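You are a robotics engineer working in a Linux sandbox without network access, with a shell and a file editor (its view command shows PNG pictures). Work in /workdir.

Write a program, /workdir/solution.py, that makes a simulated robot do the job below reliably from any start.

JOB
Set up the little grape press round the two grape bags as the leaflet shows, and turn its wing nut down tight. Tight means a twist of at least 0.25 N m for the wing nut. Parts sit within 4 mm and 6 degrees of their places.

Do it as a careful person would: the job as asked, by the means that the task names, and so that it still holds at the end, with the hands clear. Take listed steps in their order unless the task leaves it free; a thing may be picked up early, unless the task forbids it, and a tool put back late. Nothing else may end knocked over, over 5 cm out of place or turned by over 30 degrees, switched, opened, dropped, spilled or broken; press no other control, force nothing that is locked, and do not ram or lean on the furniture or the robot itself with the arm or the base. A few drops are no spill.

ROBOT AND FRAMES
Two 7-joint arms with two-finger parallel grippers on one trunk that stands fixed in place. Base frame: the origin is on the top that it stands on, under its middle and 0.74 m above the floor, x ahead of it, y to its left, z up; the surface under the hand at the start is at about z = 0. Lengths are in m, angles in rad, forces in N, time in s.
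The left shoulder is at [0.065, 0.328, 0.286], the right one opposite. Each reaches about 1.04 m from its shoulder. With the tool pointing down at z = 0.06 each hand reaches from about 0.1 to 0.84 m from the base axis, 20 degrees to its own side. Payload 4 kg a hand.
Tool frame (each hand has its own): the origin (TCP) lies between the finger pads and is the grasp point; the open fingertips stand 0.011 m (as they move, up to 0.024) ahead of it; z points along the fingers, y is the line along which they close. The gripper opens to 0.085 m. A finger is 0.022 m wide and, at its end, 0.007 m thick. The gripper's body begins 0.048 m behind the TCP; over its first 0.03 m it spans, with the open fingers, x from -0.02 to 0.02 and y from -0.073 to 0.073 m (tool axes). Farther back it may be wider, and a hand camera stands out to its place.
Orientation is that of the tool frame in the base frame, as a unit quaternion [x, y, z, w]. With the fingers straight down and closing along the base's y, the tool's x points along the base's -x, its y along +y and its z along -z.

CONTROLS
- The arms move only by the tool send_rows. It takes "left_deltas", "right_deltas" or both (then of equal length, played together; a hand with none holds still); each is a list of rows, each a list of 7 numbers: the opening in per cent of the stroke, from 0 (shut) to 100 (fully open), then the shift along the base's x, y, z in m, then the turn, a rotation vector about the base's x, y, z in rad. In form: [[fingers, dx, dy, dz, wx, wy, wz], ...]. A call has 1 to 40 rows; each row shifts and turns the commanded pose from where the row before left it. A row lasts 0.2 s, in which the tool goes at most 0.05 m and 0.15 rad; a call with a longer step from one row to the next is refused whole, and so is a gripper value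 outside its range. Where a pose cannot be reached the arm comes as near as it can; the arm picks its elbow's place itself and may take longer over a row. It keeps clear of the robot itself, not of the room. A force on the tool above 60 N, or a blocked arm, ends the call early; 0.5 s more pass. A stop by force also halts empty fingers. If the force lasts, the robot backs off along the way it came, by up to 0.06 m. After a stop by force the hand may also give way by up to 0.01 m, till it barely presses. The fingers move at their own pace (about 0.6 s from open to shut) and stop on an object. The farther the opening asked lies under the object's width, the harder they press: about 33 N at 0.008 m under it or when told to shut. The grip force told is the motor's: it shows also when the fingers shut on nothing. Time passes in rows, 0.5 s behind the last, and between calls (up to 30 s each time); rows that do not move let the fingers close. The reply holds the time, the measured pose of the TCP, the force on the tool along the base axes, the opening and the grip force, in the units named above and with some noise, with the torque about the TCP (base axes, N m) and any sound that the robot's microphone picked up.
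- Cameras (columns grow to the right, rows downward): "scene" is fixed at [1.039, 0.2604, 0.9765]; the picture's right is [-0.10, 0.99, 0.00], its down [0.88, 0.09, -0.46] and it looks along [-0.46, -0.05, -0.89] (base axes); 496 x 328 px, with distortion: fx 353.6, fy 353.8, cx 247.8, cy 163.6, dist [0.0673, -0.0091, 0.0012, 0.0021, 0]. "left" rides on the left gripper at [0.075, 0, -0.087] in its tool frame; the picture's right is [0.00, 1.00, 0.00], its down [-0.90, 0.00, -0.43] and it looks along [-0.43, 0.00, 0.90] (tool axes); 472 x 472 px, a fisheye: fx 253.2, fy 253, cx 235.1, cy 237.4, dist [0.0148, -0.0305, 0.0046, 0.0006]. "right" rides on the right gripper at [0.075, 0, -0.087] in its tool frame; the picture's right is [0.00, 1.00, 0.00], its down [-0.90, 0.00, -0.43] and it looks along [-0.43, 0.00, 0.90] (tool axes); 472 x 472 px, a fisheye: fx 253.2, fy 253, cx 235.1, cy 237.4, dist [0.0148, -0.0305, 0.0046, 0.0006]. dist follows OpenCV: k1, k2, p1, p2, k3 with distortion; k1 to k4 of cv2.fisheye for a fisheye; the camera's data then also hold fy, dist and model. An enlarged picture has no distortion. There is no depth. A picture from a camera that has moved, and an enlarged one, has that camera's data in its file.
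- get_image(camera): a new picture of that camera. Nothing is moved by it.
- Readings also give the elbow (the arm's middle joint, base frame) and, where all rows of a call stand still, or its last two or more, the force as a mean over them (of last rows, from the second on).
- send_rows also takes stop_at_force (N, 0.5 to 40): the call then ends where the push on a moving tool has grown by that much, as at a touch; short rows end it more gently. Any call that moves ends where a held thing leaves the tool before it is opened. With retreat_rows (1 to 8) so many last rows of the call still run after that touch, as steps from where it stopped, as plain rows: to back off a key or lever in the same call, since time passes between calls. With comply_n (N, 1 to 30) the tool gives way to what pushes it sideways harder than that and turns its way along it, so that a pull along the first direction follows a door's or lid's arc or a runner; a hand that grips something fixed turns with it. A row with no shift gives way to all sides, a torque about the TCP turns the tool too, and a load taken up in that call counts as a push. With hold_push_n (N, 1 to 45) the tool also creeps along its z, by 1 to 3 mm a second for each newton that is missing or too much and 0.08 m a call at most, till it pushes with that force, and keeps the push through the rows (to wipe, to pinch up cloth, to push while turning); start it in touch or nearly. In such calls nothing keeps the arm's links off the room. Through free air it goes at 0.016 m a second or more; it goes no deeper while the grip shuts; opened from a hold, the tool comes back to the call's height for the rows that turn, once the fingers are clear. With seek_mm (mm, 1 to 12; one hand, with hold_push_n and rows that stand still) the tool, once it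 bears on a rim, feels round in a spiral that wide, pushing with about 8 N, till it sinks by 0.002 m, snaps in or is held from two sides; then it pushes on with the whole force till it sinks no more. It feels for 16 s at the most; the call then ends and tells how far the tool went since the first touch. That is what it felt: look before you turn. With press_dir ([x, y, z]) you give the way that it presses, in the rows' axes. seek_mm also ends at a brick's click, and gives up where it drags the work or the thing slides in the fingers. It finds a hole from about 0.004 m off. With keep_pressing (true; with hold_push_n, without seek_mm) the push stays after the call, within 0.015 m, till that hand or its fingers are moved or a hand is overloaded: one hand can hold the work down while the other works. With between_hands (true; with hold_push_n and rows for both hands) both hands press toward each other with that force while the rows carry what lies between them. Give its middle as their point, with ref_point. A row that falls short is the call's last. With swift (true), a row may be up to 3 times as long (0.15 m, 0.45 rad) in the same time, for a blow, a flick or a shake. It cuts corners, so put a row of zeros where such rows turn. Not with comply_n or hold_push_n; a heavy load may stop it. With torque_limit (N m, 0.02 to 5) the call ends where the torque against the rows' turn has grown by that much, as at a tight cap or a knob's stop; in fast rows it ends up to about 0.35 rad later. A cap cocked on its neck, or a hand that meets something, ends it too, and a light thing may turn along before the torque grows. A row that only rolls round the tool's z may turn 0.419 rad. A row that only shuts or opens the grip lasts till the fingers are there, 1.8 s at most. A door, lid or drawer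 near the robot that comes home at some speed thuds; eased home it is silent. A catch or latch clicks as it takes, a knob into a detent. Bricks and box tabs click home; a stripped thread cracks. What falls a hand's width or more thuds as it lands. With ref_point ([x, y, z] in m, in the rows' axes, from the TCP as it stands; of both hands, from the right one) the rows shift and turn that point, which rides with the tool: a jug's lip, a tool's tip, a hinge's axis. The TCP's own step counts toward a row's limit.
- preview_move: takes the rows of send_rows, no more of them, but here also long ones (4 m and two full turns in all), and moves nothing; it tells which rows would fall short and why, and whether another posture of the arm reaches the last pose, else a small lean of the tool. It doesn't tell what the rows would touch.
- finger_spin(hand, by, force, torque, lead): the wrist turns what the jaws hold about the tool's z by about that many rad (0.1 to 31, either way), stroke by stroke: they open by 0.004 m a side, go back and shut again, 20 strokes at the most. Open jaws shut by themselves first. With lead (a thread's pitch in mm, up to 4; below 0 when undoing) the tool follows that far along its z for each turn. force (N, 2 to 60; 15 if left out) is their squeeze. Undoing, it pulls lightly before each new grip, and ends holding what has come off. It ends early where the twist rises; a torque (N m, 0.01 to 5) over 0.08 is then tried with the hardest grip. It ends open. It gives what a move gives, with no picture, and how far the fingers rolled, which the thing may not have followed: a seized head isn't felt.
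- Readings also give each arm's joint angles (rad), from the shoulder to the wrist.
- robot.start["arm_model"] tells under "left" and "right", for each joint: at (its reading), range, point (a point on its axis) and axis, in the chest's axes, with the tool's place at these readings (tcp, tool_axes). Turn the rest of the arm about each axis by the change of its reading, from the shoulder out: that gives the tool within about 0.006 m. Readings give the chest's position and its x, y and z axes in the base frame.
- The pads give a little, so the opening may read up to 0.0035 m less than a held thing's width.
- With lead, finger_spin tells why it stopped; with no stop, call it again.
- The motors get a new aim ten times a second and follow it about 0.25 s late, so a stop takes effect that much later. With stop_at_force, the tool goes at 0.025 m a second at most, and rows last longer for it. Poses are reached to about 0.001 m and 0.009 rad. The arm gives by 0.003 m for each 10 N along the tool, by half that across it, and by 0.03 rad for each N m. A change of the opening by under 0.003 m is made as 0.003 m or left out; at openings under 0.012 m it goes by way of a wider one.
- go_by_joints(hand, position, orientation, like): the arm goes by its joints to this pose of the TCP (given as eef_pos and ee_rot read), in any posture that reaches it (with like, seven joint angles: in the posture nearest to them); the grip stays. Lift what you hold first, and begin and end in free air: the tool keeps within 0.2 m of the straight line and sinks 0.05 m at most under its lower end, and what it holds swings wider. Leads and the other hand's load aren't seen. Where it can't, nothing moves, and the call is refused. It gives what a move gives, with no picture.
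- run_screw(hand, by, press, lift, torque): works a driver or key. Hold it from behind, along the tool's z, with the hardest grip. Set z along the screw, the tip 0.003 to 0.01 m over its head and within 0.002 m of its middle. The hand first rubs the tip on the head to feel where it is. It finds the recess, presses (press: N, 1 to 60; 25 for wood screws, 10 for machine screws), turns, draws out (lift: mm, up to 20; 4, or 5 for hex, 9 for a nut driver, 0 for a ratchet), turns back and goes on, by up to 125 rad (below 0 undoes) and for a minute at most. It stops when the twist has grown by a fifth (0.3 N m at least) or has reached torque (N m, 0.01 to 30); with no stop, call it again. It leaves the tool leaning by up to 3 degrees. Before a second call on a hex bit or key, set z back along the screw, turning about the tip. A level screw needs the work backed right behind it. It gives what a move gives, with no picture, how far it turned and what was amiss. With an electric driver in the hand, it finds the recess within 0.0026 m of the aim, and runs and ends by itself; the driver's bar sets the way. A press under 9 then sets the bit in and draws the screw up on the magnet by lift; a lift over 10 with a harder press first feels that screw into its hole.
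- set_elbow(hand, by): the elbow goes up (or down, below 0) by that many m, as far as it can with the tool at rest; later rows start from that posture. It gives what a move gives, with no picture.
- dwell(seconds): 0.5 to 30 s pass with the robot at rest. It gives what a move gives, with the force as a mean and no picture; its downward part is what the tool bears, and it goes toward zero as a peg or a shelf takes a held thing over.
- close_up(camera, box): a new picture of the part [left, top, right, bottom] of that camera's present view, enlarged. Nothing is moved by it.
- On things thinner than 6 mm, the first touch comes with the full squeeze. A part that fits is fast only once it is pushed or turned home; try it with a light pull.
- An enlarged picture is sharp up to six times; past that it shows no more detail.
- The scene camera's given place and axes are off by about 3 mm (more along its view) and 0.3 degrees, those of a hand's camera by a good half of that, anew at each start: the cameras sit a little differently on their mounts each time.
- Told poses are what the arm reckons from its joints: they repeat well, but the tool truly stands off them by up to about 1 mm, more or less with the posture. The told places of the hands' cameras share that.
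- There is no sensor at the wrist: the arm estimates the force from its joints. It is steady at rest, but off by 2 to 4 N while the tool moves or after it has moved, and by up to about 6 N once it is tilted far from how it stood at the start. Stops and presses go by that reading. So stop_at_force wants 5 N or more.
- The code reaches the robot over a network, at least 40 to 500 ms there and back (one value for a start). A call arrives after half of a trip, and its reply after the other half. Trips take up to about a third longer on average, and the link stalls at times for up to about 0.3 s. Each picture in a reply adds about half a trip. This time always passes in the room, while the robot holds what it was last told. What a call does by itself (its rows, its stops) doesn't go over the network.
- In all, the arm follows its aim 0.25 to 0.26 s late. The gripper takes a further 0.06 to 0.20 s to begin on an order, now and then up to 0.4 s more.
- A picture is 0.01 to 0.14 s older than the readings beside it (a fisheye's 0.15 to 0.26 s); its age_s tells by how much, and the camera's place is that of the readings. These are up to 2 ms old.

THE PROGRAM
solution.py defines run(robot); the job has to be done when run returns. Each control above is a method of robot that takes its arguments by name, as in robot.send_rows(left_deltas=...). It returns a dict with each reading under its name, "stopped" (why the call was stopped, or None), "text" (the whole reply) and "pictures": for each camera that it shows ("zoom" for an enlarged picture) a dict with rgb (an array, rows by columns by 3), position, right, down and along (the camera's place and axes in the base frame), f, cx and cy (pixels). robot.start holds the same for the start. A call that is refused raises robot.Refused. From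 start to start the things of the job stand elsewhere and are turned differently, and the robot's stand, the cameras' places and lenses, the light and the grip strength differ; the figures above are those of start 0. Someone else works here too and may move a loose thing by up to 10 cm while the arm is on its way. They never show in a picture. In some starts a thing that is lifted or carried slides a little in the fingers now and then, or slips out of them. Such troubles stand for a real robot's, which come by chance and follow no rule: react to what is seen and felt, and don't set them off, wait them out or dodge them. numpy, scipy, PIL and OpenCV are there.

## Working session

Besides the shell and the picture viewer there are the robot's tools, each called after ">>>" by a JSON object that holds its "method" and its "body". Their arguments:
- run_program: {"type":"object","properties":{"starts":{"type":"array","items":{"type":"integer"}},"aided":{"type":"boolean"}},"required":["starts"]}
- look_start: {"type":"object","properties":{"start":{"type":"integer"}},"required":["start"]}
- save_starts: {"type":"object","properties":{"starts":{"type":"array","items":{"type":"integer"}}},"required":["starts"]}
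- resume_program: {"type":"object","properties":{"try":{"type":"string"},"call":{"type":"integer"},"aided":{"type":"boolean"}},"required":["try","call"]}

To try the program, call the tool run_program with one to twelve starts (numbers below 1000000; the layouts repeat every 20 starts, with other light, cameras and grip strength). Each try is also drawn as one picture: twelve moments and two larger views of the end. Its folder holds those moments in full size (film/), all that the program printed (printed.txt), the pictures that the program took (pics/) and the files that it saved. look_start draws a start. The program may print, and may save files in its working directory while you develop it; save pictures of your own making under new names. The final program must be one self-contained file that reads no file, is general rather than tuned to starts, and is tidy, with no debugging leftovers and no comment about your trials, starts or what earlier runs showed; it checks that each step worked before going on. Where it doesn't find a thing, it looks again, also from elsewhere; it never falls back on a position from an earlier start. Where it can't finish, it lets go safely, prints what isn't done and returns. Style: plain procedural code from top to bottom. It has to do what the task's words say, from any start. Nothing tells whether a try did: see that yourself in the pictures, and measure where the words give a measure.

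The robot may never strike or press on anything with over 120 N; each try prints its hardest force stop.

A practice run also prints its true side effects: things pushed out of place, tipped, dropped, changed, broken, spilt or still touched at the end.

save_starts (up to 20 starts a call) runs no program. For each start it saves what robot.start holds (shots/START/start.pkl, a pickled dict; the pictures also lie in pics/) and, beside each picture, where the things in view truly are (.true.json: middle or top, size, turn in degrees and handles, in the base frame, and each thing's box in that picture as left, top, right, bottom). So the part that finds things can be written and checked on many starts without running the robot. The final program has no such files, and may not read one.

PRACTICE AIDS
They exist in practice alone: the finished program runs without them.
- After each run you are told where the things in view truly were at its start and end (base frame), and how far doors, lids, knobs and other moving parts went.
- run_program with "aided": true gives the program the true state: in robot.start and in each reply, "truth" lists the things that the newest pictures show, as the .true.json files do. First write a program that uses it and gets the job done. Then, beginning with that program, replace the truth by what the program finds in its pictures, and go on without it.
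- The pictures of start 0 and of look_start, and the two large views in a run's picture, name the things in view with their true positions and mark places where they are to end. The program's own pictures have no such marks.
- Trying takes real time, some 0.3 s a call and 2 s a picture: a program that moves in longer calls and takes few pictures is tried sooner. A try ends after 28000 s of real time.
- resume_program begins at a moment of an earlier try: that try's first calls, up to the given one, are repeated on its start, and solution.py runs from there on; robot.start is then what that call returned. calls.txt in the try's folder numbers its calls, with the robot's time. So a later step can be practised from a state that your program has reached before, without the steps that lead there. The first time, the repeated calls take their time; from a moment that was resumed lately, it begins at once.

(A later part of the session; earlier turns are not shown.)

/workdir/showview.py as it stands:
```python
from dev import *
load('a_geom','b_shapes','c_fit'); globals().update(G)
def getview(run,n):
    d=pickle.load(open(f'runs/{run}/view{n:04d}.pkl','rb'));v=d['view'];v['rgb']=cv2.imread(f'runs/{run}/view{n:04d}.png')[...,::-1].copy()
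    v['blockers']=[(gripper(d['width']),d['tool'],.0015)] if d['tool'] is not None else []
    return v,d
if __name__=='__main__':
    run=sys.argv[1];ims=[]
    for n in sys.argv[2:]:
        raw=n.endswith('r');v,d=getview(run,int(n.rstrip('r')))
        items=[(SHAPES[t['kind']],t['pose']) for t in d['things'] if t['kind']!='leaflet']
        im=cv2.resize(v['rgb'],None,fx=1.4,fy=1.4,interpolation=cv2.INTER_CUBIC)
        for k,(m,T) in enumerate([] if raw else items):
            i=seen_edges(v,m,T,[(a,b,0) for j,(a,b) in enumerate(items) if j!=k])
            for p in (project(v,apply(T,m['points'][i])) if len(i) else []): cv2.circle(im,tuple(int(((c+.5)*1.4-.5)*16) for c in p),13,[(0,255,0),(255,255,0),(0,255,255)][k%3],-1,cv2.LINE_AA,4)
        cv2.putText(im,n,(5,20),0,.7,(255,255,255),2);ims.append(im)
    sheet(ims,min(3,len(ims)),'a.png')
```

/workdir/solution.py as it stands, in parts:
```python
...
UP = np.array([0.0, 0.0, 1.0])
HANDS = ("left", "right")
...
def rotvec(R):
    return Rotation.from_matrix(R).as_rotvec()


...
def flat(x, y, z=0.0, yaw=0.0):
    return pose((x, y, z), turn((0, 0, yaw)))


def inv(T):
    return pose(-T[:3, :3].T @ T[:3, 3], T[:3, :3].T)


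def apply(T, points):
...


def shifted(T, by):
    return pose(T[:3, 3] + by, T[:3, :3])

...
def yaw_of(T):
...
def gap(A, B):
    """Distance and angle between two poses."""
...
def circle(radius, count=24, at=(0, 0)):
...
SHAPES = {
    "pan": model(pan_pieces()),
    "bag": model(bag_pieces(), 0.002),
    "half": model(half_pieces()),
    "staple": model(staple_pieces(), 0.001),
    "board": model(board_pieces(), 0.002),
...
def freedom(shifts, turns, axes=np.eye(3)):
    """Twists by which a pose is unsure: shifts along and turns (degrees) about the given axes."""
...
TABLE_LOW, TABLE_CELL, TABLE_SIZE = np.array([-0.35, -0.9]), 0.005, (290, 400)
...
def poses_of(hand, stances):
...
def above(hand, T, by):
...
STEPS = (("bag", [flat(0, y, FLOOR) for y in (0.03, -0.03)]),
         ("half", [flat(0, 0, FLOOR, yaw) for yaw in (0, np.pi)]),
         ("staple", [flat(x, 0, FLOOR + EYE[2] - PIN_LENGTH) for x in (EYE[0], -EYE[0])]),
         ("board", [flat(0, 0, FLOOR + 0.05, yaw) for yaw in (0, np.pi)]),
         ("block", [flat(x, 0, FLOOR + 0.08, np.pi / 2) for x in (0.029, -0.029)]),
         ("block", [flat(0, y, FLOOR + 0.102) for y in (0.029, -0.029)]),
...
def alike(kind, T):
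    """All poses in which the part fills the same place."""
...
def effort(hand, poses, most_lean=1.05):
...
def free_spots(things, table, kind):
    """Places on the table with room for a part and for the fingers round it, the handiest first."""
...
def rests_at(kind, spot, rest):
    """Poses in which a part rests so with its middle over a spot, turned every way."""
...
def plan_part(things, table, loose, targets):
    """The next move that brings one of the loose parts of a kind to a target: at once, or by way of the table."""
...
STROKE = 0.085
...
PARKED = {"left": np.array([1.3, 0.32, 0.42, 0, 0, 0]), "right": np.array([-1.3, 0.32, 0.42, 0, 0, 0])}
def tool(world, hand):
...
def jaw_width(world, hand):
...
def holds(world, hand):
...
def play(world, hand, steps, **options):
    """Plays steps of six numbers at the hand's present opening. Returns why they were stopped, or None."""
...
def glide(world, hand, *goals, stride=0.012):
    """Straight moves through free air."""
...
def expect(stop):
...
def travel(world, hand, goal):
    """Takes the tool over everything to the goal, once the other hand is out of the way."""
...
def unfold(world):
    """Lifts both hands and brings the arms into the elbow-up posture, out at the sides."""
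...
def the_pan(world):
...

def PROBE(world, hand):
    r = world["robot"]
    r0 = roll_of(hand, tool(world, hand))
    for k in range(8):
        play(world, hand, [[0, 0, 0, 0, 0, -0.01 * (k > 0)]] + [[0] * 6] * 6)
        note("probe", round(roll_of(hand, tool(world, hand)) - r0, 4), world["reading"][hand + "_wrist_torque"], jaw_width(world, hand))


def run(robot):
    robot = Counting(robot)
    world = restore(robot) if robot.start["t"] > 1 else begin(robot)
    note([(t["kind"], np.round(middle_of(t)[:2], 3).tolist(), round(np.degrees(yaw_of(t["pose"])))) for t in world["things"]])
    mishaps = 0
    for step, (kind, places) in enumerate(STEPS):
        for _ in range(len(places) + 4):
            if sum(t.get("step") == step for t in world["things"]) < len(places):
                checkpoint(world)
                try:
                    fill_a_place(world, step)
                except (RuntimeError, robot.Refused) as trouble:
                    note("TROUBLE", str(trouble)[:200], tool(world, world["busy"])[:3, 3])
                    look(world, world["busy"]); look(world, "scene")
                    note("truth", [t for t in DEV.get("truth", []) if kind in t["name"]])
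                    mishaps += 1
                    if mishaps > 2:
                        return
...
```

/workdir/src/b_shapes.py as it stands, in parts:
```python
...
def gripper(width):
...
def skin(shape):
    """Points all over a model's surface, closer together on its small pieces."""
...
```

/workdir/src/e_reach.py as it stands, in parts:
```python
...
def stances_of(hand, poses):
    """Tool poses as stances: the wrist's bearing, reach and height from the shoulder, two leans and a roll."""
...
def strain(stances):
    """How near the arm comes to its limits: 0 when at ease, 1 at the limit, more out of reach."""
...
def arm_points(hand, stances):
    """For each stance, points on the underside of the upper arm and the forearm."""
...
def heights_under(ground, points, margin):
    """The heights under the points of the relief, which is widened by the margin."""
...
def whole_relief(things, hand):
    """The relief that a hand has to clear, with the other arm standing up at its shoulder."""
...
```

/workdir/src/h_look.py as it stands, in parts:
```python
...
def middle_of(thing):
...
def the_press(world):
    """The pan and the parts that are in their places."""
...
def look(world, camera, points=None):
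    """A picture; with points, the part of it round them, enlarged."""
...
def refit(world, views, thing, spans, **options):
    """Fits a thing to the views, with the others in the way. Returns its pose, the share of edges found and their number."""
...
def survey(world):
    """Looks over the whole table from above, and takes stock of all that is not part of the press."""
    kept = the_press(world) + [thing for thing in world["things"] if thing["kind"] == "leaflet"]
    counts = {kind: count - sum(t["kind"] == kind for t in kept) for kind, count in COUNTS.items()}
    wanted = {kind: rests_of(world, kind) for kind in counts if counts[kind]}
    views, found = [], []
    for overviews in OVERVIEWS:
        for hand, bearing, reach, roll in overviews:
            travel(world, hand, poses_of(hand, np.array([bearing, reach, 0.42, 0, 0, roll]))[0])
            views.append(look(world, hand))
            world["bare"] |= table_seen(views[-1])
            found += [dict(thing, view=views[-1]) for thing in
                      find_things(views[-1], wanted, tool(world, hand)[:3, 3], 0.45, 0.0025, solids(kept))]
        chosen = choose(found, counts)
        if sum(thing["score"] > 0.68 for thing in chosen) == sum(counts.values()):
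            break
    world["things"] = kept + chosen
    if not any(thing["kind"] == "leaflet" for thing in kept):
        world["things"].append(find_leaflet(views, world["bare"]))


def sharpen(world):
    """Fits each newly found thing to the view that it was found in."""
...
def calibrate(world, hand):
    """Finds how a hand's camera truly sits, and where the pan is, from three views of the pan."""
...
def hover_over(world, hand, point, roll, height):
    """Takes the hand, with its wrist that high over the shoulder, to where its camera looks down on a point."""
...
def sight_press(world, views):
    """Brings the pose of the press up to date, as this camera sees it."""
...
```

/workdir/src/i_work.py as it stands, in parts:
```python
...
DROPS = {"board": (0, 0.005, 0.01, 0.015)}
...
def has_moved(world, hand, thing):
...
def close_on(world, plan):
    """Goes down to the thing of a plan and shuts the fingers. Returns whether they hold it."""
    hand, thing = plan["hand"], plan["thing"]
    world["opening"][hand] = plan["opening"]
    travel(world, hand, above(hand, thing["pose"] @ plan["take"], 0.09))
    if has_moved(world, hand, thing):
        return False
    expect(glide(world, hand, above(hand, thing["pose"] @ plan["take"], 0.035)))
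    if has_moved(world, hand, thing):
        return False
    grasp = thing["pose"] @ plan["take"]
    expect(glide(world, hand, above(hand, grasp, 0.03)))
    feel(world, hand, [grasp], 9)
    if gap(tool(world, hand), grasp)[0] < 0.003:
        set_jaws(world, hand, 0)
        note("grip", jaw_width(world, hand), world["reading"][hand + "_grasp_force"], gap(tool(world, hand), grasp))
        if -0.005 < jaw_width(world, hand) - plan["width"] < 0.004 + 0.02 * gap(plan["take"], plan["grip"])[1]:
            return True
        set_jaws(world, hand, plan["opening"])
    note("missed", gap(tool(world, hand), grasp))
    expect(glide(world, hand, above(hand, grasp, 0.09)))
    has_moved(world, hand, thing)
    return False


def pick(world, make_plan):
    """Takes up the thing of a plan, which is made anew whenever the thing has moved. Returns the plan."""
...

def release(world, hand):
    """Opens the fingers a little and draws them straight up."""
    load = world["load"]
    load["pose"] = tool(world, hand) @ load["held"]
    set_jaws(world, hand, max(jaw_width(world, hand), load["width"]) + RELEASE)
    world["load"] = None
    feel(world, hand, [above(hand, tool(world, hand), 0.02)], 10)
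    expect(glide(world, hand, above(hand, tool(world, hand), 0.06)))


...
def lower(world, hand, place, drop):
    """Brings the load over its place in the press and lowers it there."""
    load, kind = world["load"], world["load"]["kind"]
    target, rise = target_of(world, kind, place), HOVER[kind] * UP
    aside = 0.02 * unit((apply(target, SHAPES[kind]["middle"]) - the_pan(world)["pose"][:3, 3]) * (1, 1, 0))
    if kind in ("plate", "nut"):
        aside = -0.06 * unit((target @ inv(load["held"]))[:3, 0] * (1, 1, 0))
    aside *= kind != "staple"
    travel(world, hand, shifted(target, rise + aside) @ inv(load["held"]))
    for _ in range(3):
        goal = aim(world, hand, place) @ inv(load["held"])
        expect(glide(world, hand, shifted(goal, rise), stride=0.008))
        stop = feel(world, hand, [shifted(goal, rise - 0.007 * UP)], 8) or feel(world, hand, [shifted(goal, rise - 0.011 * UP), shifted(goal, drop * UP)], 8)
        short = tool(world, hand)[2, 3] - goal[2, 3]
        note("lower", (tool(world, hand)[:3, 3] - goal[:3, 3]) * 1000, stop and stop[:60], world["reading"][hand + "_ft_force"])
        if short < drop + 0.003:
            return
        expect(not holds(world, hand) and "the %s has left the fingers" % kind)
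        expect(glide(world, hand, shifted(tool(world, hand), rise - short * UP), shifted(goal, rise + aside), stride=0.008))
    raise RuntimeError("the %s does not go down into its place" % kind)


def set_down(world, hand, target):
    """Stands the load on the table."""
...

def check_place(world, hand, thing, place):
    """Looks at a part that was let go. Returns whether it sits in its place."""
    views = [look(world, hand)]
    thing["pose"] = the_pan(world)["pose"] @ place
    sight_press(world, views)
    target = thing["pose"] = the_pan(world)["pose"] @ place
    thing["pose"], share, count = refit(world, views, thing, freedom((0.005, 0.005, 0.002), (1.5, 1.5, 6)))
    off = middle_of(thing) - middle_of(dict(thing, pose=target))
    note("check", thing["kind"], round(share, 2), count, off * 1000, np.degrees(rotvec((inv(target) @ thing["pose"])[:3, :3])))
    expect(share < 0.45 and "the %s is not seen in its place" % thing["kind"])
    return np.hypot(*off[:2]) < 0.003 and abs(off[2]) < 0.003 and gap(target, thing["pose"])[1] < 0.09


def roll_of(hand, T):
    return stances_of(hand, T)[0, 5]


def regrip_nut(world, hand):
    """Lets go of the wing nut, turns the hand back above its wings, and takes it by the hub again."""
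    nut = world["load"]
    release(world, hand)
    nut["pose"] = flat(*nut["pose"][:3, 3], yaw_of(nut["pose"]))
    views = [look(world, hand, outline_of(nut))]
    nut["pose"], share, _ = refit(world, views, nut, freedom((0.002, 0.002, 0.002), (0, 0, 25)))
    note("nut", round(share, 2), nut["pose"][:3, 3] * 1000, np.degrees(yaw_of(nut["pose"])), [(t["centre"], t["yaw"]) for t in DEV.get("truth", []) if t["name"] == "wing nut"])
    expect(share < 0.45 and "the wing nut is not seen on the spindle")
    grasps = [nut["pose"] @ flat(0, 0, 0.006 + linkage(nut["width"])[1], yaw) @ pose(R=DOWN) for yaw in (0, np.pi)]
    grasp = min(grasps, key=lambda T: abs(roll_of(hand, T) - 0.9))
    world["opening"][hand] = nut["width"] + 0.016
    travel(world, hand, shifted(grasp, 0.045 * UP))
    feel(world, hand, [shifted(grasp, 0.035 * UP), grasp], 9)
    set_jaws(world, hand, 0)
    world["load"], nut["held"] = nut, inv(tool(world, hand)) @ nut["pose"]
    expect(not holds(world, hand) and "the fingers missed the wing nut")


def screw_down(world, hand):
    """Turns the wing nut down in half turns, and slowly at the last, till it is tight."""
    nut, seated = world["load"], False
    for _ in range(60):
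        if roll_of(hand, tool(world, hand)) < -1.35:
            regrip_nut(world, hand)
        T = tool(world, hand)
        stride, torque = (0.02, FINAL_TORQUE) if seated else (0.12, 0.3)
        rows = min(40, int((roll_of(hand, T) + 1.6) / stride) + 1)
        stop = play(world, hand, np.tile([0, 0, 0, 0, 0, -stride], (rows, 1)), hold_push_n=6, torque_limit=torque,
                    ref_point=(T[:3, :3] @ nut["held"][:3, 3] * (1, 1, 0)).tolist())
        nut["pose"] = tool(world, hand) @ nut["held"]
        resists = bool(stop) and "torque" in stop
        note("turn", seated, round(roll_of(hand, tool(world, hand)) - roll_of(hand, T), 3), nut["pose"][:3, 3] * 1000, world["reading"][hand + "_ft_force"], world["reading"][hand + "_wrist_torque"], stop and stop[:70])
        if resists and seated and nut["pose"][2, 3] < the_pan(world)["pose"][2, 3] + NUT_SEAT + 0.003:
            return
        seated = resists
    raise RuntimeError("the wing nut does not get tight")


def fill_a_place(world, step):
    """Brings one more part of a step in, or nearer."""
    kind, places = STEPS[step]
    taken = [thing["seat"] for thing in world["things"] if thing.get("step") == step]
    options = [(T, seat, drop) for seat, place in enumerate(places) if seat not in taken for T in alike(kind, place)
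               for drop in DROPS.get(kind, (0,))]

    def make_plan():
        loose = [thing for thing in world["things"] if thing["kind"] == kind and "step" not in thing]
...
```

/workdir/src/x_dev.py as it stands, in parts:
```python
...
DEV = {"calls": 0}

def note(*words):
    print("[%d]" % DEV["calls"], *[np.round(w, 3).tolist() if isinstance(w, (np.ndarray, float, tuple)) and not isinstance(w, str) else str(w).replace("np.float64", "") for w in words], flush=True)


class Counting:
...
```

```bash
cd /workdir; mkdir -p bak; cp -r src bak/src_a
python - <<'E'
p='src/i_work.py';s=open(p).read()
s=s[:s.index("def fill_a_place")]
s=s.replace('''    hand, thing = plan["hand"], plan["thing"]
    world["opening"][hand] = plan["opening"]
''','''    hand, thing = plan["hand"], plan["thing"]
    world["opening"][hand], world["goal"] = plan["opening"], (hand, thing["pose"] @ plan["take"])
''')
s=s.replace('''    note("missed", gap(tool(world, hand), grasp))
    expect(glide(world, hand, above(hand, grasp, 0.09)))
    has_moved(world, hand, thing)
    return False''','''    note("missed", gap(tool(world, hand), grasp))
    expect(glide(world, hand, above(hand, grasp, 0.09)))
    if not has_moved(world, hand, thing):
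        world["failures"][hand].append(grasp)
    return False''')
s=s.replace('''    aside *= kind != "staple"
''','''    aside *= kind != "staple"
    world["goal"] = hand, target @ inv(load["held"])
''')
s=s.replace('''    load = world["load"]
    travel(world, hand, above(hand, target @ inv(load["held"]), 0.04))''','''    load = world["load"]
    world["goal"] = hand, target @ inv(load["held"])
    travel(world, hand, above(hand, target @ inv(load["held"]), 0.04))''')
old=s[s.index("def check_place"):s.index("def roll_of")]
s=s.replace(old,'''def check_place(world, hand, thing, place):
    """Looks at a part that was let go, and finds how it truly lies."""
    views = [look(world, hand)]
    thing["pose"] = the_pan(world)["pose"] @ place
    sight_press(world, views)
    target = thing["pose"] = the_pan(world)["pose"] @ place
    thing["pose"], share, count = refit(world, views, thing, freedom((0.005, 0.005, 0.002), (1.5, 1.5, 6)))
    note("check", thing["kind"], round(share, 2), count, (middle_of(thing) - middle_of(dict(thing, pose=target))) * 1000, np.degrees(rotvec((inv(target) @ thing["pose"])[:3, :3])))
    expect(share < 0.45 and "the %s is not seen in its place" % thing["kind"])


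''')
old=s[s.index("def regrip_nut"):s.index("    nut[\"pose\"] = flat(*nut")]
s=s.replace(old,'''def regrip_nut(world, hand, nut):
    """Turns the open hand back above the nut's wings, and takes the nut by its hub."""
''')
s=s.replace('''def screw_down(world, hand):''','''def screw_down(world, hand, nut):''').replace('''    nut, seated = world["load"], False
''','''    seated = False
''').replace('''            regrip_nut(world, hand)
''','''            release(world, hand)
            regrip_nut(world, hand, nut)
''')
open(p,'w').write(s)
open('src/j_job.py','w').write('''

# ---------------------------------------------------------------- the job

SPARE_MOVES = 10


def free_places(world, step):
    taken = [thing["seat"] for thing in world["things"] if thing.get("step") == step]
    return [(seat, place) for seat, place in enumerate(STEPS[step][1]) if seat not in taken]


def loose_parts(world, kind):
    """The parts of a kind that are not in place; those that lie astray in the press come first."""
    loose = [thing for thing in world["things"] if thing["kind"] == kind and "step" not in thing]
    return [thing for thing in loose if thing.get("astray")] or loose


def accept(world, step, thing, slack):
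    """Books a part as done if it sits within the slack (m) of a free place. Returns whether it does."""
    kind, pan = thing["kind"], the_pan(world)["pose"]
    for seat, place in free_places(world, step):
        off = middle_of(thing) - apply(pan @ place, SHAPES[kind]["middle"])
        tilt = np.arccos(min(1, thing["pose"][2, 2]))
        turned = 0 if kind == "plate" else min(gap(T, thing["pose"])[1] for T in alike(kind, pan @ place))
        if max(np.hypot(*off[:2]), abs(off[2])) < slack and max(tilt, turned) < 28 * slack:
            thing.update(step=step, seat=seat, astray=False)
            return True
    return False


def tighten(world, hand, step, nut):
    """Runs the wing nut, which is on the spindle, down and tight."""
    if not world["load"]:
        hover_over(world, hand, nut["pose"][:3, 3], 0, 0.3)
        regrip_nut(world, hand, nut)
    screw_down(world, hand, nut)
    note("tight")
    if "PROBE" in globals(): PROBE(world, hand)
    release(world, hand)
    nut.update(step=step, seat=0, astray=False)


def fill_a_place(world, step):
    """Brings one more part of a step in, or nearer."""
    kind = STEPS[step][0]
    options = [(T, drop) for _, place in free_places(world, step) for T in alike(kind, place) for drop in DROPS.get(kind, (0,))]

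    def make_plan():
        loose = loose_parts(world, kind)
        expect(not loose and "no %s is found" % kind)
        plan = plan_part(world, loose, [(shifted(the_pan(world)["pose"] @ T, drop * UP), 200 * drop) for T, drop in options])
        expect(not plan and "no grip takes a %s to its place" % kind)
        return plan

    for thing in loose_parts(world, kind):
        if thing.get("threaded"):
            return tighten(world, thing["threaded"], step, thing)
        if thing.get("astray") and kind != "nut" and accept(world, step, thing, 0.0032 + 0.0004 * world["redone"][step]):
            return
    world["redone"][step] += any(thing.get("astray") for thing in loose_parts(world, kind))
    plan = pick(world, make_plan)
    hand, thing = plan["hand"], plan["thing"]
    if "stop" in plan:
        return set_down(world, hand, plan["stop"])
    place, drop = options[plan["choice"]]
    lower(world, hand, place, drop)
    thing["astray"] = True
    if kind == "nut":
        thing["threaded"] = hand
        return tighten(world, hand, step, thing)
    release(world, hand)
    check_place(world, hand, thing, place)


def put_away(world):
    """Frees the hand: what it still holds goes back to where it came from, or to a free spot on the table."""
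    hand, load = world["busy"], world["load"]
    if load and load.get("threaded"):
        release(world, hand)
    elif load and holds(world, hand):
        targets = [] if load.get("astray") else [load["source"]]
        targets += [T for spot in free_spots(world, load) for T in rests_at(load["kind"], spot)]
        expect(not targets and "there is no room on the table for the %s" % load["kind"])
        costs = effort(world, hand, np.array(targets) @ inv(load["held"])) + 2 * (np.arange(len(targets)) > 0)
        set_down(world, hand, targets[costs.argmin()])
    elif load:
        load.update(pose=tool(world, hand) @ load["held"], lost=True)
        world["fallen"].add(load["kind"])
        world["load"] = None


def regroup(world):
    """After a mishap: frees the hand and takes stock anew."""
    if world["goal"] and (not world["load"] or holds(world, world["busy"])):
        world["failures"][world["goal"][0]].append(world["goal"][1])
    world["goal"] = None
    put_away(world)
    if "DROPPED" in globals(): DROPPED(world)
    survey(world)
    sharpen(world)
    note([(t["kind"], np.round(middle_of(t)[:2], 3).tolist(), round(np.degrees(yaw_of(t["pose"])))) for t in world["things"] if "step" not in t])


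def begin(world):
    """Takes stock of the table, and finds how the hands' cameras sit."""
    world["things"] = []
    unfold(world)
    survey(world)
    for hand in ("right", "left"):
        calibrate(world, hand)
    sharpen(world)
    note([(t["kind"], np.round(middle_of(t)[:2], 3).tolist(), round(np.degrees(yaw_of(t["pose"])))) for t in world["things"]])


def withdraw(world):
    """Frees the hand and takes it clear of everything."""
    put_away(world)
    if world["busy"]:
        travel(world, world["busy"], poses_of(world["busy"], PARKED[world["busy"]])[0])


def succeeds(world, tries, action, *arguments):
    """Tries an action so many times. Returns whether it went well."""
    for _ in range(tries):
        try:
            action(world, *arguments)
            return True
        except (RuntimeError, world["robot"].Refused) as trouble:
            print("Trouble:", trouble)
            note("TROUBLE", str(trouble)[:200], world["busy"] and tool(world, world["busy"])[:3, 3])
    return False


def assemble(world):
    """Works through the leaflet's steps in their order, for as long as each gets done."""
    for step, (_, places) in enumerate(STEPS):
        for _ in range(2 * len(places) + SPARE_MOVES):
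            if not free_places(world, step):
                break
            if not succeeds(world, 1, fill_a_place, step) and not succeeds(world, 3, regroup):
                return
        if free_places(world, step):
            return


def run(robot):
    world = {"robot": robot, "reading": robot.start, "opening": dict.fromkeys(HANDS, STROKE), "busy": None, "load": None,
             "goal": None, "failures": {hand: [] for hand in HANDS}, "mounts": dict.fromkeys(HANDS, np.eye(4)),
             "things": [], "fallen": set(), "redone": [0] * len(STEPS), "bare": np.zeros(TABLE_SIZE, bool)}
    if succeeds(world, 3, begin):
        assemble(world)
    if not succeeds(world, 3, withdraw):
        print("Not done: the hands are not clear.")
    undone = ["%s (%d)" % (kind, len(free_places(world, step))) for step, (kind, _) in enumerate(STEPS) if free_places(world, step)]
    print("Not done: " + ", ".join(undone) + "." if undone else "The press is set up and its wing nut is tight.")
''')
p='src/h_look.py';s=open(p).read()
s=s.replace('''    kept = the_press(world) + [thing for thing in world["things"] if thing["kind"] == "leaflet"]
''','''    kept = the_press(world) + [thing for thing in world["things"]
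                               if thing["kind"] == "leaflet" or thing.get("astray") and not thing.get("lost")]
''')
open(p,'w').write(s)

p='src/x_dev.py';s=open(p).read()
s=s.replace('''def note(*words):
    print("[%d]" % DEV["calls"], *[np.round(w, 3).tolist() if isinstance(w, (np.ndarray, float, tuple)) and not isinstance(w, str) else str(w).replace("np.float64", "") for w in words], flush=True)''',
'''def note(*words):
    with open("notes.txt", "a") as f:
        print("[%d]" % DEV["calls"], *[np.round(w, 3).tolist() if isinstance(w, (np.ndarray, float, tuple)) and not isinstance(w, str) else str(w).replace("np.float64", "") for w in words], file=f)''')
s+='''

def DROPPED(world):
    hand = world["busy"]
    for thing in world["things"]:
        if thing.get("lost"):
            note("LOST", thing["kind"], thing["pose"][:3, 3], "source", thing["source"][:3, 3], "pan", the_pan(world)["pose"][:3, 3])
            point = middle_of(thing) * (1, 1, 0)
            for roll in (0, 1.9, -1.9):
                hover_over(world, hand, point, roll, 0.3)
                look(world, hand)
                look(world, hand, point + np.c_[circle(0.13), np.full(24, 0.05)])
            note("truth", [(t["centre"], t["yaw"], t.get("tilt")) for t in DEV.get("truth", []) if thing["kind"] in t["name"]])


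_run = run
def run(robot):
    _run(Counting(robot))
'''
open(p,'w').write(s)
open('src/x_pocket.py','w').write('''

def PROBE(world, hand):
    r0 = roll_of(hand, tool(world, hand))
    for k in range(14):
        if k: play(world, hand, [[0, 0, 0, 0, 0, -0.01]] * 3)
        r = world["reading"] = world["robot"].dwell(seconds=2)
        note("probe", round(roll_of(hand, tool(world, hand)) - r0, 4), r[hand + "_wrist_torque"], jaw_width(world, hand), [t["yaw"] for t in DEV.get("truth", []) if t["name"] in ("wing nut", "press pan")])
        look(world, hand)


def assemble(world):
    plate = loose_parts(world, "plate")
    targets = [(T, 0) for T in alike("plate", the_pan(world)["pose"] @ STEPS[6][1][0])]
    def both(world):
        plan = pick(world, lambda: plan_part(world, loose_parts(world, "plate"), targets))
        travel(world, plan["hand"], shifted(targets[plan["choice"]][0], 0.07 * UP) @ inv(world["load"]["held"]))
        note("over", tool(world, plan["hand"])[:3, 3])
        put_away(world)
    for _ in range(3):
        if succeeds(world, 1, both): break
        regroup(world)
    for _ in range(3):
        if free_places(world, 7) and not succeeds(world, 1, fill_a_place, 7): regroup(world)
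''')
E
cat > build.py <<'E'
import sys,glob,os,re
args=sys.argv[1:]
main=sorted(os.path.basename(p)[:-3] for p in glob.glob('/workdir/src/[a-w]_*.py'))
text=''.join(open(f'/workdir/src/{n}.py').read() for n in main+args)
if not args:
    text=''.join(l for l in text.splitlines(True) if not re.match(r'\s*(note\(|if "[A-Z]+" in globals\(\))',l))
open('/workdir/solution.py','w').write(text)
E
python build.py x_dev x_pocket; python -c "import solution"; python -m pyflakes solution.py 2>&1 | head
```

```text
python3.13: No module named pyflakes
```

>>> {"method": "run_program", "body": {"starts": [5,8,10], "aided": true}}

```text
start 5: the program ran to its end; ended at 636 s after 218 calls; force stops 0; side effects: none; picture: runs/018_start5/film.png
truly, at the start (base frame, m): press pan middle [0.399, 0.136, 0.105], turned -132.0 degrees; basket half middle [0.174, 0.033, 0.05], turned -153.0 degrees; staple middle [0.522, -0.086, 0.033], turned 135.0 degrees; grape bag middle [0.252, -0.075, 0.025], turned 34.0 degrees; press board middle [0.357, -0.192, 0.015], turned 133.0 degrees; press block middle [0.329, -0.005, 0.011], turned -45.0 degrees; press block middle [0.486, -0.021, 0.011], turned -122.0 degrees; basket half middle [0.538, 0.37, 0.05], turned 62.0 degrees; staple middle [0.581, -0.027, 0.033], turned 135.0 degrees; grape bag middle [0.716, 0.431, 0.025], turned -164.0 degrees; press board middle [0.76, 0.322, 0.015], turned -111.0 degrees; press block middle [0.662, 0.151, 0.011], turned 152.0 degrees; press block middle [0.802, 0.198, 0.011], turned -105.0 degrees; thrust plate middle [-0.074, -0.181, 0.013], turned -159.0 degrees; wing nut middle [0.647, 0.541, 0.017], turned -89.0 degrees; leaflet middle [0.375, 0.518, 0.133], turned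 49.0 degrees
truly, at the end (base frame, m): press pan middle [0.403, 0.14, 0.105], turned -153.0 degrees; basket half middle [0.174, 0.033, 0.05], turned -153.0 degrees; staple middle [0.522, -0.086, 0.033], turned 135.0 degrees; grape bag middle [0.252, -0.075, 0.025], turned 34.0 degrees; press board middle [0.357, -0.192, 0.015], turned 133.0 degrees; press block middle [0.329, -0.005, 0.011], turned -45.0 degrees; press block middle [0.486, -0.021, 0.011], turned -122.0 degrees; basket half middle [0.538, 0.37, 0.05], turned 62.0 degrees; staple middle [0.581, -0.027, 0.033], turned 135.0 degrees; grape bag middle [0.716, 0.431, 0.025], turned -164.0 degrees; press board middle [0.76, 0.322, 0.015], turned -111.0 degrees; press block middle [0.662, 0.151, 0.011], turned 152.0 degrees; press block middle [0.802, 0.198, 0.011], turned -105.0 degrees; thrust plate middle [-0.075, -0.181, 0.013], turned -165.0 degrees; wing nut middle [0.409, 0.129, 0.207], turned 27.0 degrees; leaflet middle [0.375, 0.518, 0.133], turned 49.0 degrees
Not done: bag (2), half (2), staple (2), board (2), block (2), block (2), plate (1).

start 8: the program ran to its end; ended at 571 s after 212 calls; force stops 0; side effects: none; picture: runs/018_start8/film.png
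truly, at the start (base frame, m): press pan middle [0.389, 0.177, 0.105], turned -47.0 degrees; basket half middle [0.156, 0.08, 0.05], turned -3.0 degrees; staple middle [0.522, -0.016, 0.033], turned 135.0 degrees; grape bag middle [0.43, -0.006, 0.025], turned -125.0 degrees; press board middle [0.195, -0.173, 0.015], turned -136.0 degrees; press block middle [0.301, -0.073, 0.011], turned -18.0 degrees; press block middle [0.316, -0.23, 0.011], turned 27.0 degrees; basket half middle [0.554, 0.406, 0.05], turned 41.0 degrees; staple middle [0.581, 0.044, 0.033], turned 135.0 degrees; grape bag middle [0.597, 0.26, 0.025], turned 153.0 degrees; press board middle [0.729, 0.334, 0.015], turned -92.0 degrees; press block middle [0.683, 0.191, 0.011], turned 60.0 degrees; press block middle [0.843, 0.433, 0.011], turned 101.0 degrees; thrust plate middle [-0.036, -0.137, 0.013], turned 33.0 degrees; wing nut middle [0.541, 0.537, 0.017], turned 40.0 degrees; leaflet middle [0.348, 0.598, 0.133], turned 43.0 degrees
truly, at the end (base frame, m): press pan middle [0.389, 0.177, 0.105], turned -47.0 degrees; basket half middle [0.156, 0.08, 0.05], turned -3.0 degrees; staple middle [0.522, -0.016, 0.033], turned 135.0 degrees; grape bag middle [0.43, -0.006, 0.025], turned -125.0 degrees; press board middle [0.195, -0.173, 0.015], turned -136.0 degrees; press block middle [0.301, -0.073, 0.011], turned -18.0 degrees; press block middle [0.316, -0.23, 0.011], turned 27.0 degrees; basket half middle [0.554, 0.406, 0.05], turned 41.0 degrees; staple middle [0.581, 0.044, 0.033], turned 135.0 degrees; grape bag middle [0.597, 0.26, 0.025], turned 153.0 degrees; press board middle [0.729, 0.334, 0.015], turned -92.0 degrees; press block middle [0.683, 0.191, 0.011], turned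 60.0 degrees; press block middle [0.843, 0.433, 0.011], turned 101.0 degrees; thrust plate middle [-0.036, -0.137, 0.013], turned 32.0 degrees; wing nut middle [0.399, 0.186, 0.207], turned -46.0 degrees; leaflet middle [0.348, 0.598, 0.133], turned 43.0 degrees
Not done: bag (2), half (2), staple (2), board (2), block (2), block (2), plate (1).

start 10: the program crashed; ended at 158 s after 47 calls; force stops 0; side effects: grape plate is still touched; picture: runs/018_start10/film.png
truly, at the start (base frame, m): press pan middle [0.433, 0.067, 0.105], turned 47.0 degrees; basket half middle [0.18, -0.034, 0.05], turned 16.0 degrees; staple middle [0.522, -0.086, 0.033], turned 135.0 degrees; grape bag middle [0.425, -0.159, 0.025], turned 154.0 degrees; press board middle [0.227, -0.238, 0.015], turned -125.0 degrees; press block middle [0.314, -0.173, 0.011], turned 127.0 degrees; press block middle [0.281, -0.329, 0.011], turned 46.0 degrees; basket half middle [0.518, 0.296, 0.05], turned 103.0 degrees; staple middle [0.581, -0.027, 0.033], turned 135.0 degrees; grape bag middle [0.62, 0.166, 0.025], turned 167.0 degrees; press board middle [0.79, 0.403, 0.015], turned 103.0 degrees; press block middle [0.652, 0.039, 0.011], turned -136.0 degrees; press block middle [0.726, 0.142, 0.011], turned -133.0 degrees; thrust plate middle [-0.047, -0.236, 0.013], turned -90.0 degrees; wing nut middle [0.635, 0.456, 0.017], turned -55.0 degrees; leaflet middle [0.396, 0.518, 0.133], turned 42.0 degrees
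truly, at the end (base frame, m): press pan middle [0.433, 0.067, 0.105], turned 47.0 degrees; basket half middle [0.18, -0.034, 0.05], turned 16.0 degrees; staple middle [0.522, -0.086, 0.033], turned 135.0 degrees; grape bag middle [0.425, -0.159, 0.025], turned 154.0 degrees; press board middle [0.227, -0.238, 0.015], turned -125.0 degrees; press block middle [0.314, -0.173, 0.011], turned 127.0 degrees; press block middle [0.281, -0.329, 0.011], turned 46.0 degrees; basket half middle [0.518, 0.296, 0.05], turned 103.0 degrees; staple middle [0.581, -0.027, 0.033], turned 135.0 degrees; grape bag middle [0.62, 0.166, 0.025], turned 167.0 degrees; press board middle [0.79, 0.403, 0.015], turned 103.0 degrees; press block middle [0.652, 0.039, 0.011], turned -136.0 degrees; press block middle [0.726, 0.142, 0.011], turned -133.0 degrees; thrust plate middle [-0.047, -0.236, 0.053], turned -90.0 degrees; wing nut middle [0.635, 0.456, 0.017], turned -55.0 degrees; leaflet middle [0.396, 0.518, 0.133], turned 42.0 degrees
Trouble: no free way for the right hand
Traceback (most recent call last):
  File "solution.py", line 1758, in run
    _run(Counting(robot))
    ~~~~^^^^^^^^^^^^^^^^^
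  File "solution.py", line 1683, in run
    assemble(world)
    ~~~~~~~~^^^^^^^
  File "solution.py", line 1780, in assemble
    regroup(world)
    ~~~~~~~^^^^^^^
  File "solution.py", line 1629, in regroup
    put_away(world)
    ~~~~~~~~^^^^^^^
  File "solution.py", line 1617, in put_away
    set_down(world, hand, targets[costs.argmin()])
    ~~~~~~~~^^^^^^^^^^^^^^^^^^^^^^^^^^^^^^^^^^^^^^
  File "solution.py", line 1470, in set_down
    travel(world, hand, above(hand, target @ inv(load["held"]), 0.04))
    ~~~~~~^^^^^^^^^^^^^^^^^^^^^^^^^^^^^^^^^^^^^^^^^^^^^^^^^^^^^^^^^^^^
  File "solution.py", line 1092, in travel
    expect(route is None and "no free way for the %s hand" % hand)
    ~~~~~~^^^^^^^^^^^^^^^^^^^^^^^^^^^^^^^^^^^^^^^^^^^^^^^^^^^^^^^^
  File "solution.py", line 850, in expect
    raise RuntimeError(trouble)
RuntimeError: no free way for the right hand
```

```bash
cd /workdir; for s in 5 8; do grep -v -E "turn False -3|\] nut " runs/018_start$s/notes.txt | cut -c1-200 | tail -n +5; done; tail -n 12 runs/018_start10/notes.txt | cut -c1-200
```

```text
[35] [('bag', [0.253, -0.076], 34), ('bag', [0.715, 0.431], 16), ('pan', [0.399, 0.136], -132), ('block', [0.487, -0.021], 58), ('board', [0.356, -0.192], 132), ('block', [0.661, 0.152], 151), ('board
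[35] plan plate right 1.7 [-0.073, -0.184, 0.0] 0.056 [2.237, 0.297, 0.043, 0.045, 0.311, -0.144] False
[39] locate plate [((0.97), 340, (4.0)), ((0.97), 340, (4.0))]
[41] locate plate [((0.93), 342, (0.2)), ((0.93), 342, (0.2))]
[44] grip 0.036 31.6 [0.001, 0.005]
[46] load plate 0.98 243 1 [-0.556, -0.225] [-0.379, -0.135, -0.39] [0.079, -0.409, -0.029] w 0.036
[49] over [0.413, 0.125, 0.267]
[53] load plate 0.95 265 1 [6.026, -0.343] [5.071, 0.169, 3.274] [0.021, -9.623, 0.008] w 0.035
[57] plan nut left 0.0 [0.647, 0.541, 0.0] 0.054 [0.345, 0.623, 0.053, 0.0, 0.0, -1.901] False
[60] locate nut [((0.99), 222, (0.6)), ((1.0), 222, (0.6))]
[62] locate nut [((0.96), 222, (0.4)), ((0.96), 222, (0.4))]
[65] grip 0.034 31.5 [0.001, 0.005]
[67] load nut 1.0 173 1 [-0.938, -0.884] [-0.778, -0.197, -0.649] [-0.002, -0.703, -0.446] w 0.034
[71] load nut 0.98 175 1 [0.804, 1.42] [0.709, 0.774, 0.58] [-0.418, 1.218, -1.868] w 0.034
[71] press 0.97 1235 [-0.275, 0.197, 0.0] 0.0 0.422
[74] lower [0.831, 0.066, 1.951] None [-2.7, -1.0, 3.5]
[75] turn False -2.97 [407.642, 128.275, 201.552] [-3.5, 0.3, 3.9] [0.44, -0.27, 0.01] None
[163] turn False -2.999 [408.06, 128.049, 191.303] [0.2, 0.0, 1.9] [0.11, -0.14, -0.21] stopped in row 26 (left hand): the torque grew by the amount asked; th
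[171] turn True -0.8 [408.926, 127.982, 187.864] [-2.8, -0.4, 4.7] [0.18, -0.4, 0.31] None
[172] turn False -0.219 [408.234, 128.206, 186.465] [-3.5, 1.0, 0.5] [0.46, -0.51, -0.06] stopped in row 4 (left hand): the torque grew by the amount asked; the
[173] turn True -0.036 [408.224, 128.192, 186.465] [-3.3, 0.5, 0.7] [0.17, -0.5, 0.04] stopped in row 4 (left hand): the torque grew by the amount asked; the
[173] tight
[174] probe 0.0 [0.19, -0.54, 0.02] 0.034 [-134.0, 46.0]
[177] probe -0.007 [0.2, -0.5, 0.78] 0.034 [-134.0, 46.0]
[180] probe -0.017 [0.19, -0.51, 1.57] 0.034 [-134.0, 46.0]
[183] probe -0.043 [0.13, -0.46, 1.5] 0.034 [-136.0, 45.0]
[186] probe -0.064 [0.2, -0.45, 1.59] 0.034 [-137.0, 44.0]
[189] probe -0.104 [0.03, -0.17, 1.67] 0.034 [-139.0, 41.0]
[192] probe -0.14 [0.3, -0.12, 1.42] 0.034 [-141.0, 39.0]
[195] probe -0.17 [0.34, -0.27, 1.42] 0.034 [-143.0, 37.0]
[198] probe -0.194 [0.36, -0.38, 1.42] 0.034 [-144.0, 36.0]
[201] probe -0.222 [0.44, -0.36, 1.49] 0.034 [-146.0, 34.0]
[204] probe -0.25 [0.48, -0.42, 1.52] 0.034 [-147.0, 33.0]
[207] probe -0.289 [0.48, -0.27, 1.5] 0.034 [-150.0, 31.0]
[210] probe -0.311 [0.37, -0.29, 1.52] 0.034 [-151.0, 29.0]
[213] probe -0.348 [0.27, -0.07, 1.45] 0.034 [-153.0, 27.0]
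[35] [('bag', [0.598, 0.26], 153), ('bag', [0.431, -0.007], 54), ('block', [0.684, 0.191], 60), ('board', [0.195, -0.173], -136), ('pan', [0.388, 0.177], -48), ('block', [0.302, -0.073], 162), ('block
[35] plan plate left 2.4 [-0.037, -0.137, 0.0] 0.056 [-1.504, 0.502, 0.033, -0.397, 0.134, 1.246] False
[37] locate plate [((0.99), 342, (1.1)), ((0.99), 342, (1.1))]
[39] locate plate [((0.94), 329, (1.0)), ((0.94), 330, (1.1))]
[42] grip 0.035 42.6 [0.001, 0.004]
[44] load plate 1.0 241 1 [-1.262, -1.16] [-0.336, 0.305, -1.681] [-0.188, -0.218, 0.015] w 0.035
[45] over [0.404, 0.19, 0.269]
[47] load plate 1.0 241 1 [0.106, -0.248] [0.169, -0.032, -0.007] [0.001, -0.031, -0.039] w 0.035
[51] plan nut left 0.0 [0.541, 0.537, 0.0] 0.054 [0.406, 0.523, 0.053, 0.0, 0.0, 0.28] False
[53] locate nut [((0.99), 222, (1.0)), ((0.98), 222, (1.0))]
[55] locate nut [((0.94), 222, (0.2)), ((0.94), 222, (0.2))]
[58] grip 0.034 43.0 [0.0, 0.009]
[60] load nut 1.0 173 1 [-0.322, -1.183] [-0.325, -0.257, -0.334] [-0.09, -1.104, -0.564] w 0.034
[63] load nut 0.98 171 1 [-0.044, -0.687] [-0.073, 0.047, -0.103] [0.119, 0.536, 0.447] w 0.034
[63] press 0.98 1258 [0.579, 0.432, 0.0] 0.0 0.449
[66] lower [-0.899, 0.432, 0.634] None [-0.1, 2.3, 2.2]
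[67] turn False -1.209 [398.187, 185.856, 200.731] [0.4, -0.1, 4.0] [-0.07, 0.32, 0.1] None
[91] turn False -0.855 [397.178, 185.658, 199.847] [1.5, 0.8, 2.4] [-0.28, 0.45, 0.02] stopped in row 9 (left hand): the torque grew by the amount asked; the
[92] turn True -0.801 [397.448, 185.751, 199.647] [-0.1, 0.4, 4.8] [-0.19, 0.45, 0.1] None
[93] turn False -1.433 [398.132, 185.973, 199.048] [2.3, 2.0, 3.7] [0.03, 0.39, -0.01] None
[149] turn False -2.807 [398.09, 185.675, 193.564] [1.6, -0.6, 1.2] [-0.06, 0.33, 0.1] stopped in row 24 (left hand): the torque grew by the amount asked; th
[150] turn True -0.295 [398.233, 185.694, 193.465] [-0.4, -0.7, 5.5] [-0.01, 0.17, 0.09] None
[166] turn False -1.793 [397.698, 185.803, 192.12] [0.3, -1.2, 0.9] [0.07, 0.18, -0.33] stopped in row 16 (left hand): the torque grew by the amount asked; th
[167] turn True -0.341 [398.418, 184.868, 191.521] [1.3, -1.2, 2.5] [-0.13, 0.47, -0.09] stopped in row 20 (left hand): the torque grew by the amount asked; th
[167] tight
[168] probe 0.001 [-0.14, 0.5, -0.1] 0.033 [-47.0, -46.0]
[171] probe -0.006 [-0.14, 0.51, 0.6] 0.033 [-47.0, -46.0]
[174] probe -0.032 [-0.06, 0.46, 0.56] 0.033 [-47.0, -46.0]
[177] probe -0.059 [-0.15, 0.43, 0.56] 0.033 [-47.0, -46.0]
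[180] probe -0.098 [-0.33, 0.34, 0.44] 0.034 [-47.0, -46.0]
[183] probe -0.122 [-0.14, 0.32, 0.49] 0.034 [-47.0, -46.0]
[186] probe -0.16 [-0.23, 0.49, 0.34] 0.034 [-47.0, -46.0]
[189] probe -0.188 [-0.17, 0.41, 0.4] 0.034 [-47.0, -46.0]
[192] probe -0.216 [-0.35, 0.23, 0.39] 0.034 [-47.0, -46.0]
[195] probe -0.247 [-0.06, 0.23, 0.35] 0.034 [-47.0, -46.0]
[198] probe -0.282 [-0.21, 0.01, 0.36] 0.034 [-47.0, -46.0]
[201] probe -0.317 [-0.1, -0.27, 0.21] 0.034 [-47.0, -46.0]
[204] probe -0.35 [0.0, -0.04, 0.16] 0.034 [-47.0, -46.0]
[207] probe -0.38 [-0.06, 0.04, -0.01] 0.034 [-47.0, -46.0]
[27] calibrate right [((0.96), 603), ((0.96), 631), ((0.96), 542)]
[27]   mount [0.315, 1.878, 0.057] [-0.108, 0.05, 0.031] pan [0.423, 0.076] 46.59 [-0.046, -0.112, 0.08, -0.113, 0.102, -0.066, 0.159, 0.01, 0.017]
[36] calibrate left [((0.52), 737), ((0.97), 479), ((0.96), 555)]
[36]   mount [0.54, 0.591, -2.82] [-0.091, 0.03, 0.009] pan [0.421, 0.075] 46.876 [1.083, 0.597, -2.97, -0.175, -1.451, 1.508, -0.908, 0.855, 1.558]
[36] [('bag', [0.618, 0.166], 167), ('bag', [0.423, -0.158], 154), ('pan', [0.43, 0.066], 47), ('board', [0.787, 0.402], 103), ('block', [0.723, 0.142], 47), ('block', [0.312, -0.172], 127), ('half', 
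[36] plan plate right 3.1 [-0.05, -0.235, 0.0] 0.056 [2.249, 0.307, 0.017, 0.081, 0.517, -0.155] False
[40] locate plate [((0.94), 342, (1.7)), ((0.94), 342, (1.7))]
[42] locate plate [((0.93), 322, (0.3)), ((0.93), 322, (0.3))]
[45] grip 0.036 43.7 [0.001, 0.004]
[47] load plate 0.98 246 1 [-0.716, -1.245] [-0.218, 0.764, -0.674] [-0.111, -0.474, -0.226] w 0.036
[47] TROUBLE no free way for the right hand [-0.053, -0.225, 0.075]
```

```bash
cd /workdir; ls runs/018_start10 | grep png | tr '\n' ' '; cat > t_dbg.py <<'E'
from dev import *
load('a_geom','b_shapes','c_fit','d_find','e_reach','f_plan'); globals().update(G)
np.set_printoptions(precision=3,suppress=True,linewidth=160)
d=pickle.load(open('runs/018_start10/view0047.pkl','rb'))
th=[t for t,l in zip(d['things'],d['load']) if not l];L=[t for t,l in zip(d['things'],d['load']) if l][0]
print([(t['kind'],t['pose'][:2,3]) for t in th])
g=whole_relief(th,'right');T=d['tool'];s=stances_of('right',T);print(s,strain(s))
fing=skin(gripper(.036))[::3];ld=apply(L['held'],skin(SHAPES['plate'])[::3])
for nm,p in (('f',apply(T,fing)),('l',apply(T,ld)),('a',arm_points('right',s)[0])):
    h=p[:,2]-heights_under(g,p,.016);print(nm,h.min(),p[h.argmin()])
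E
python t_dbg.py; python showview.py 018_start10 31 33 36 2>&1 | tail -3
```

```text
film.png view0006.png view0008.png view0010.png view0012.png view0014.png view0017.png view0019.png view0021.png view0023.png view0025.png view0027.png view0032.png view0034.png view0036.png view0040.png view0042.png view0047.png [('bag', array([0.618, 0.166])), ('bag', array([ 0.423, -0.158])), ('pan', array([0.421, 0.075])), ('board', array([0.819, 0.41 ])), ('block', array([0.723, 0.142])), ('block', array([ 0.312, -0.172])), ('half', array([0.556, 0.305])), ('board', array([ 0.199, -0.218])), ('holder', array([ 0.55 , -0.056])), ('block', array([0.65 , 0.038])), ('block', array([ 0.283, -0.327])), ('nut', array([0.633, 0.455])), ('staple', array([ 0.572, -0.021])), ('staple', array([ 0.52 , -0.086])), ('half', array([ 0.189, -0.071])), ('leaflet', array([0.394, 0.517]))]
[[ 2.236  0.305  0.057  0.081  0.519 -0.156]] [0.337]
f 0.04990363829969428 [-0.073 -0.239  0.05 ]
l 0.040199999999999986 [-0.003 -0.236  0.04 ]
a 0.29323285549914174 [-0.093 -0.062  0.293]
    d=pickle.load(open(f'runs/{run}/view{n:04d}.pkl','rb'));v=d['view'];v['rgb']=cv2.imread(f'runs/{run}/view{n:04d}.png')[...,::-1].copy()
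                  ~~~~^^^^^^^^^^^^^^^^^^^^^^^^^^^^^^^^^^^^
FileNotFoundError: [Errno 2] No such file or directory: 'runs/018_start10/view0031.pkl'
```

```bash
cd /workdir; python showview.py 018_start10 32 34 36 2>&1 | tail -3; grep -n "" runs/018_start10/calls.txt | sed -n 26,37p | cut -c1-220
```

```text
26:26 82.4 s send_rows
27:27 82.9 s close_up
28:28 92.3 s send_rows
29:29 94.0 s send_rows
30:30 103.1 s send_rows
31:31 104.3 s send_rows
32:32 104.8 s close_up
33:33 110.2 s send_rows
34:34 110.7 s close_up
35:35 116.0 s send_rows
36:36 116.5 s close_up
37:37 133.6 s send_rows
```

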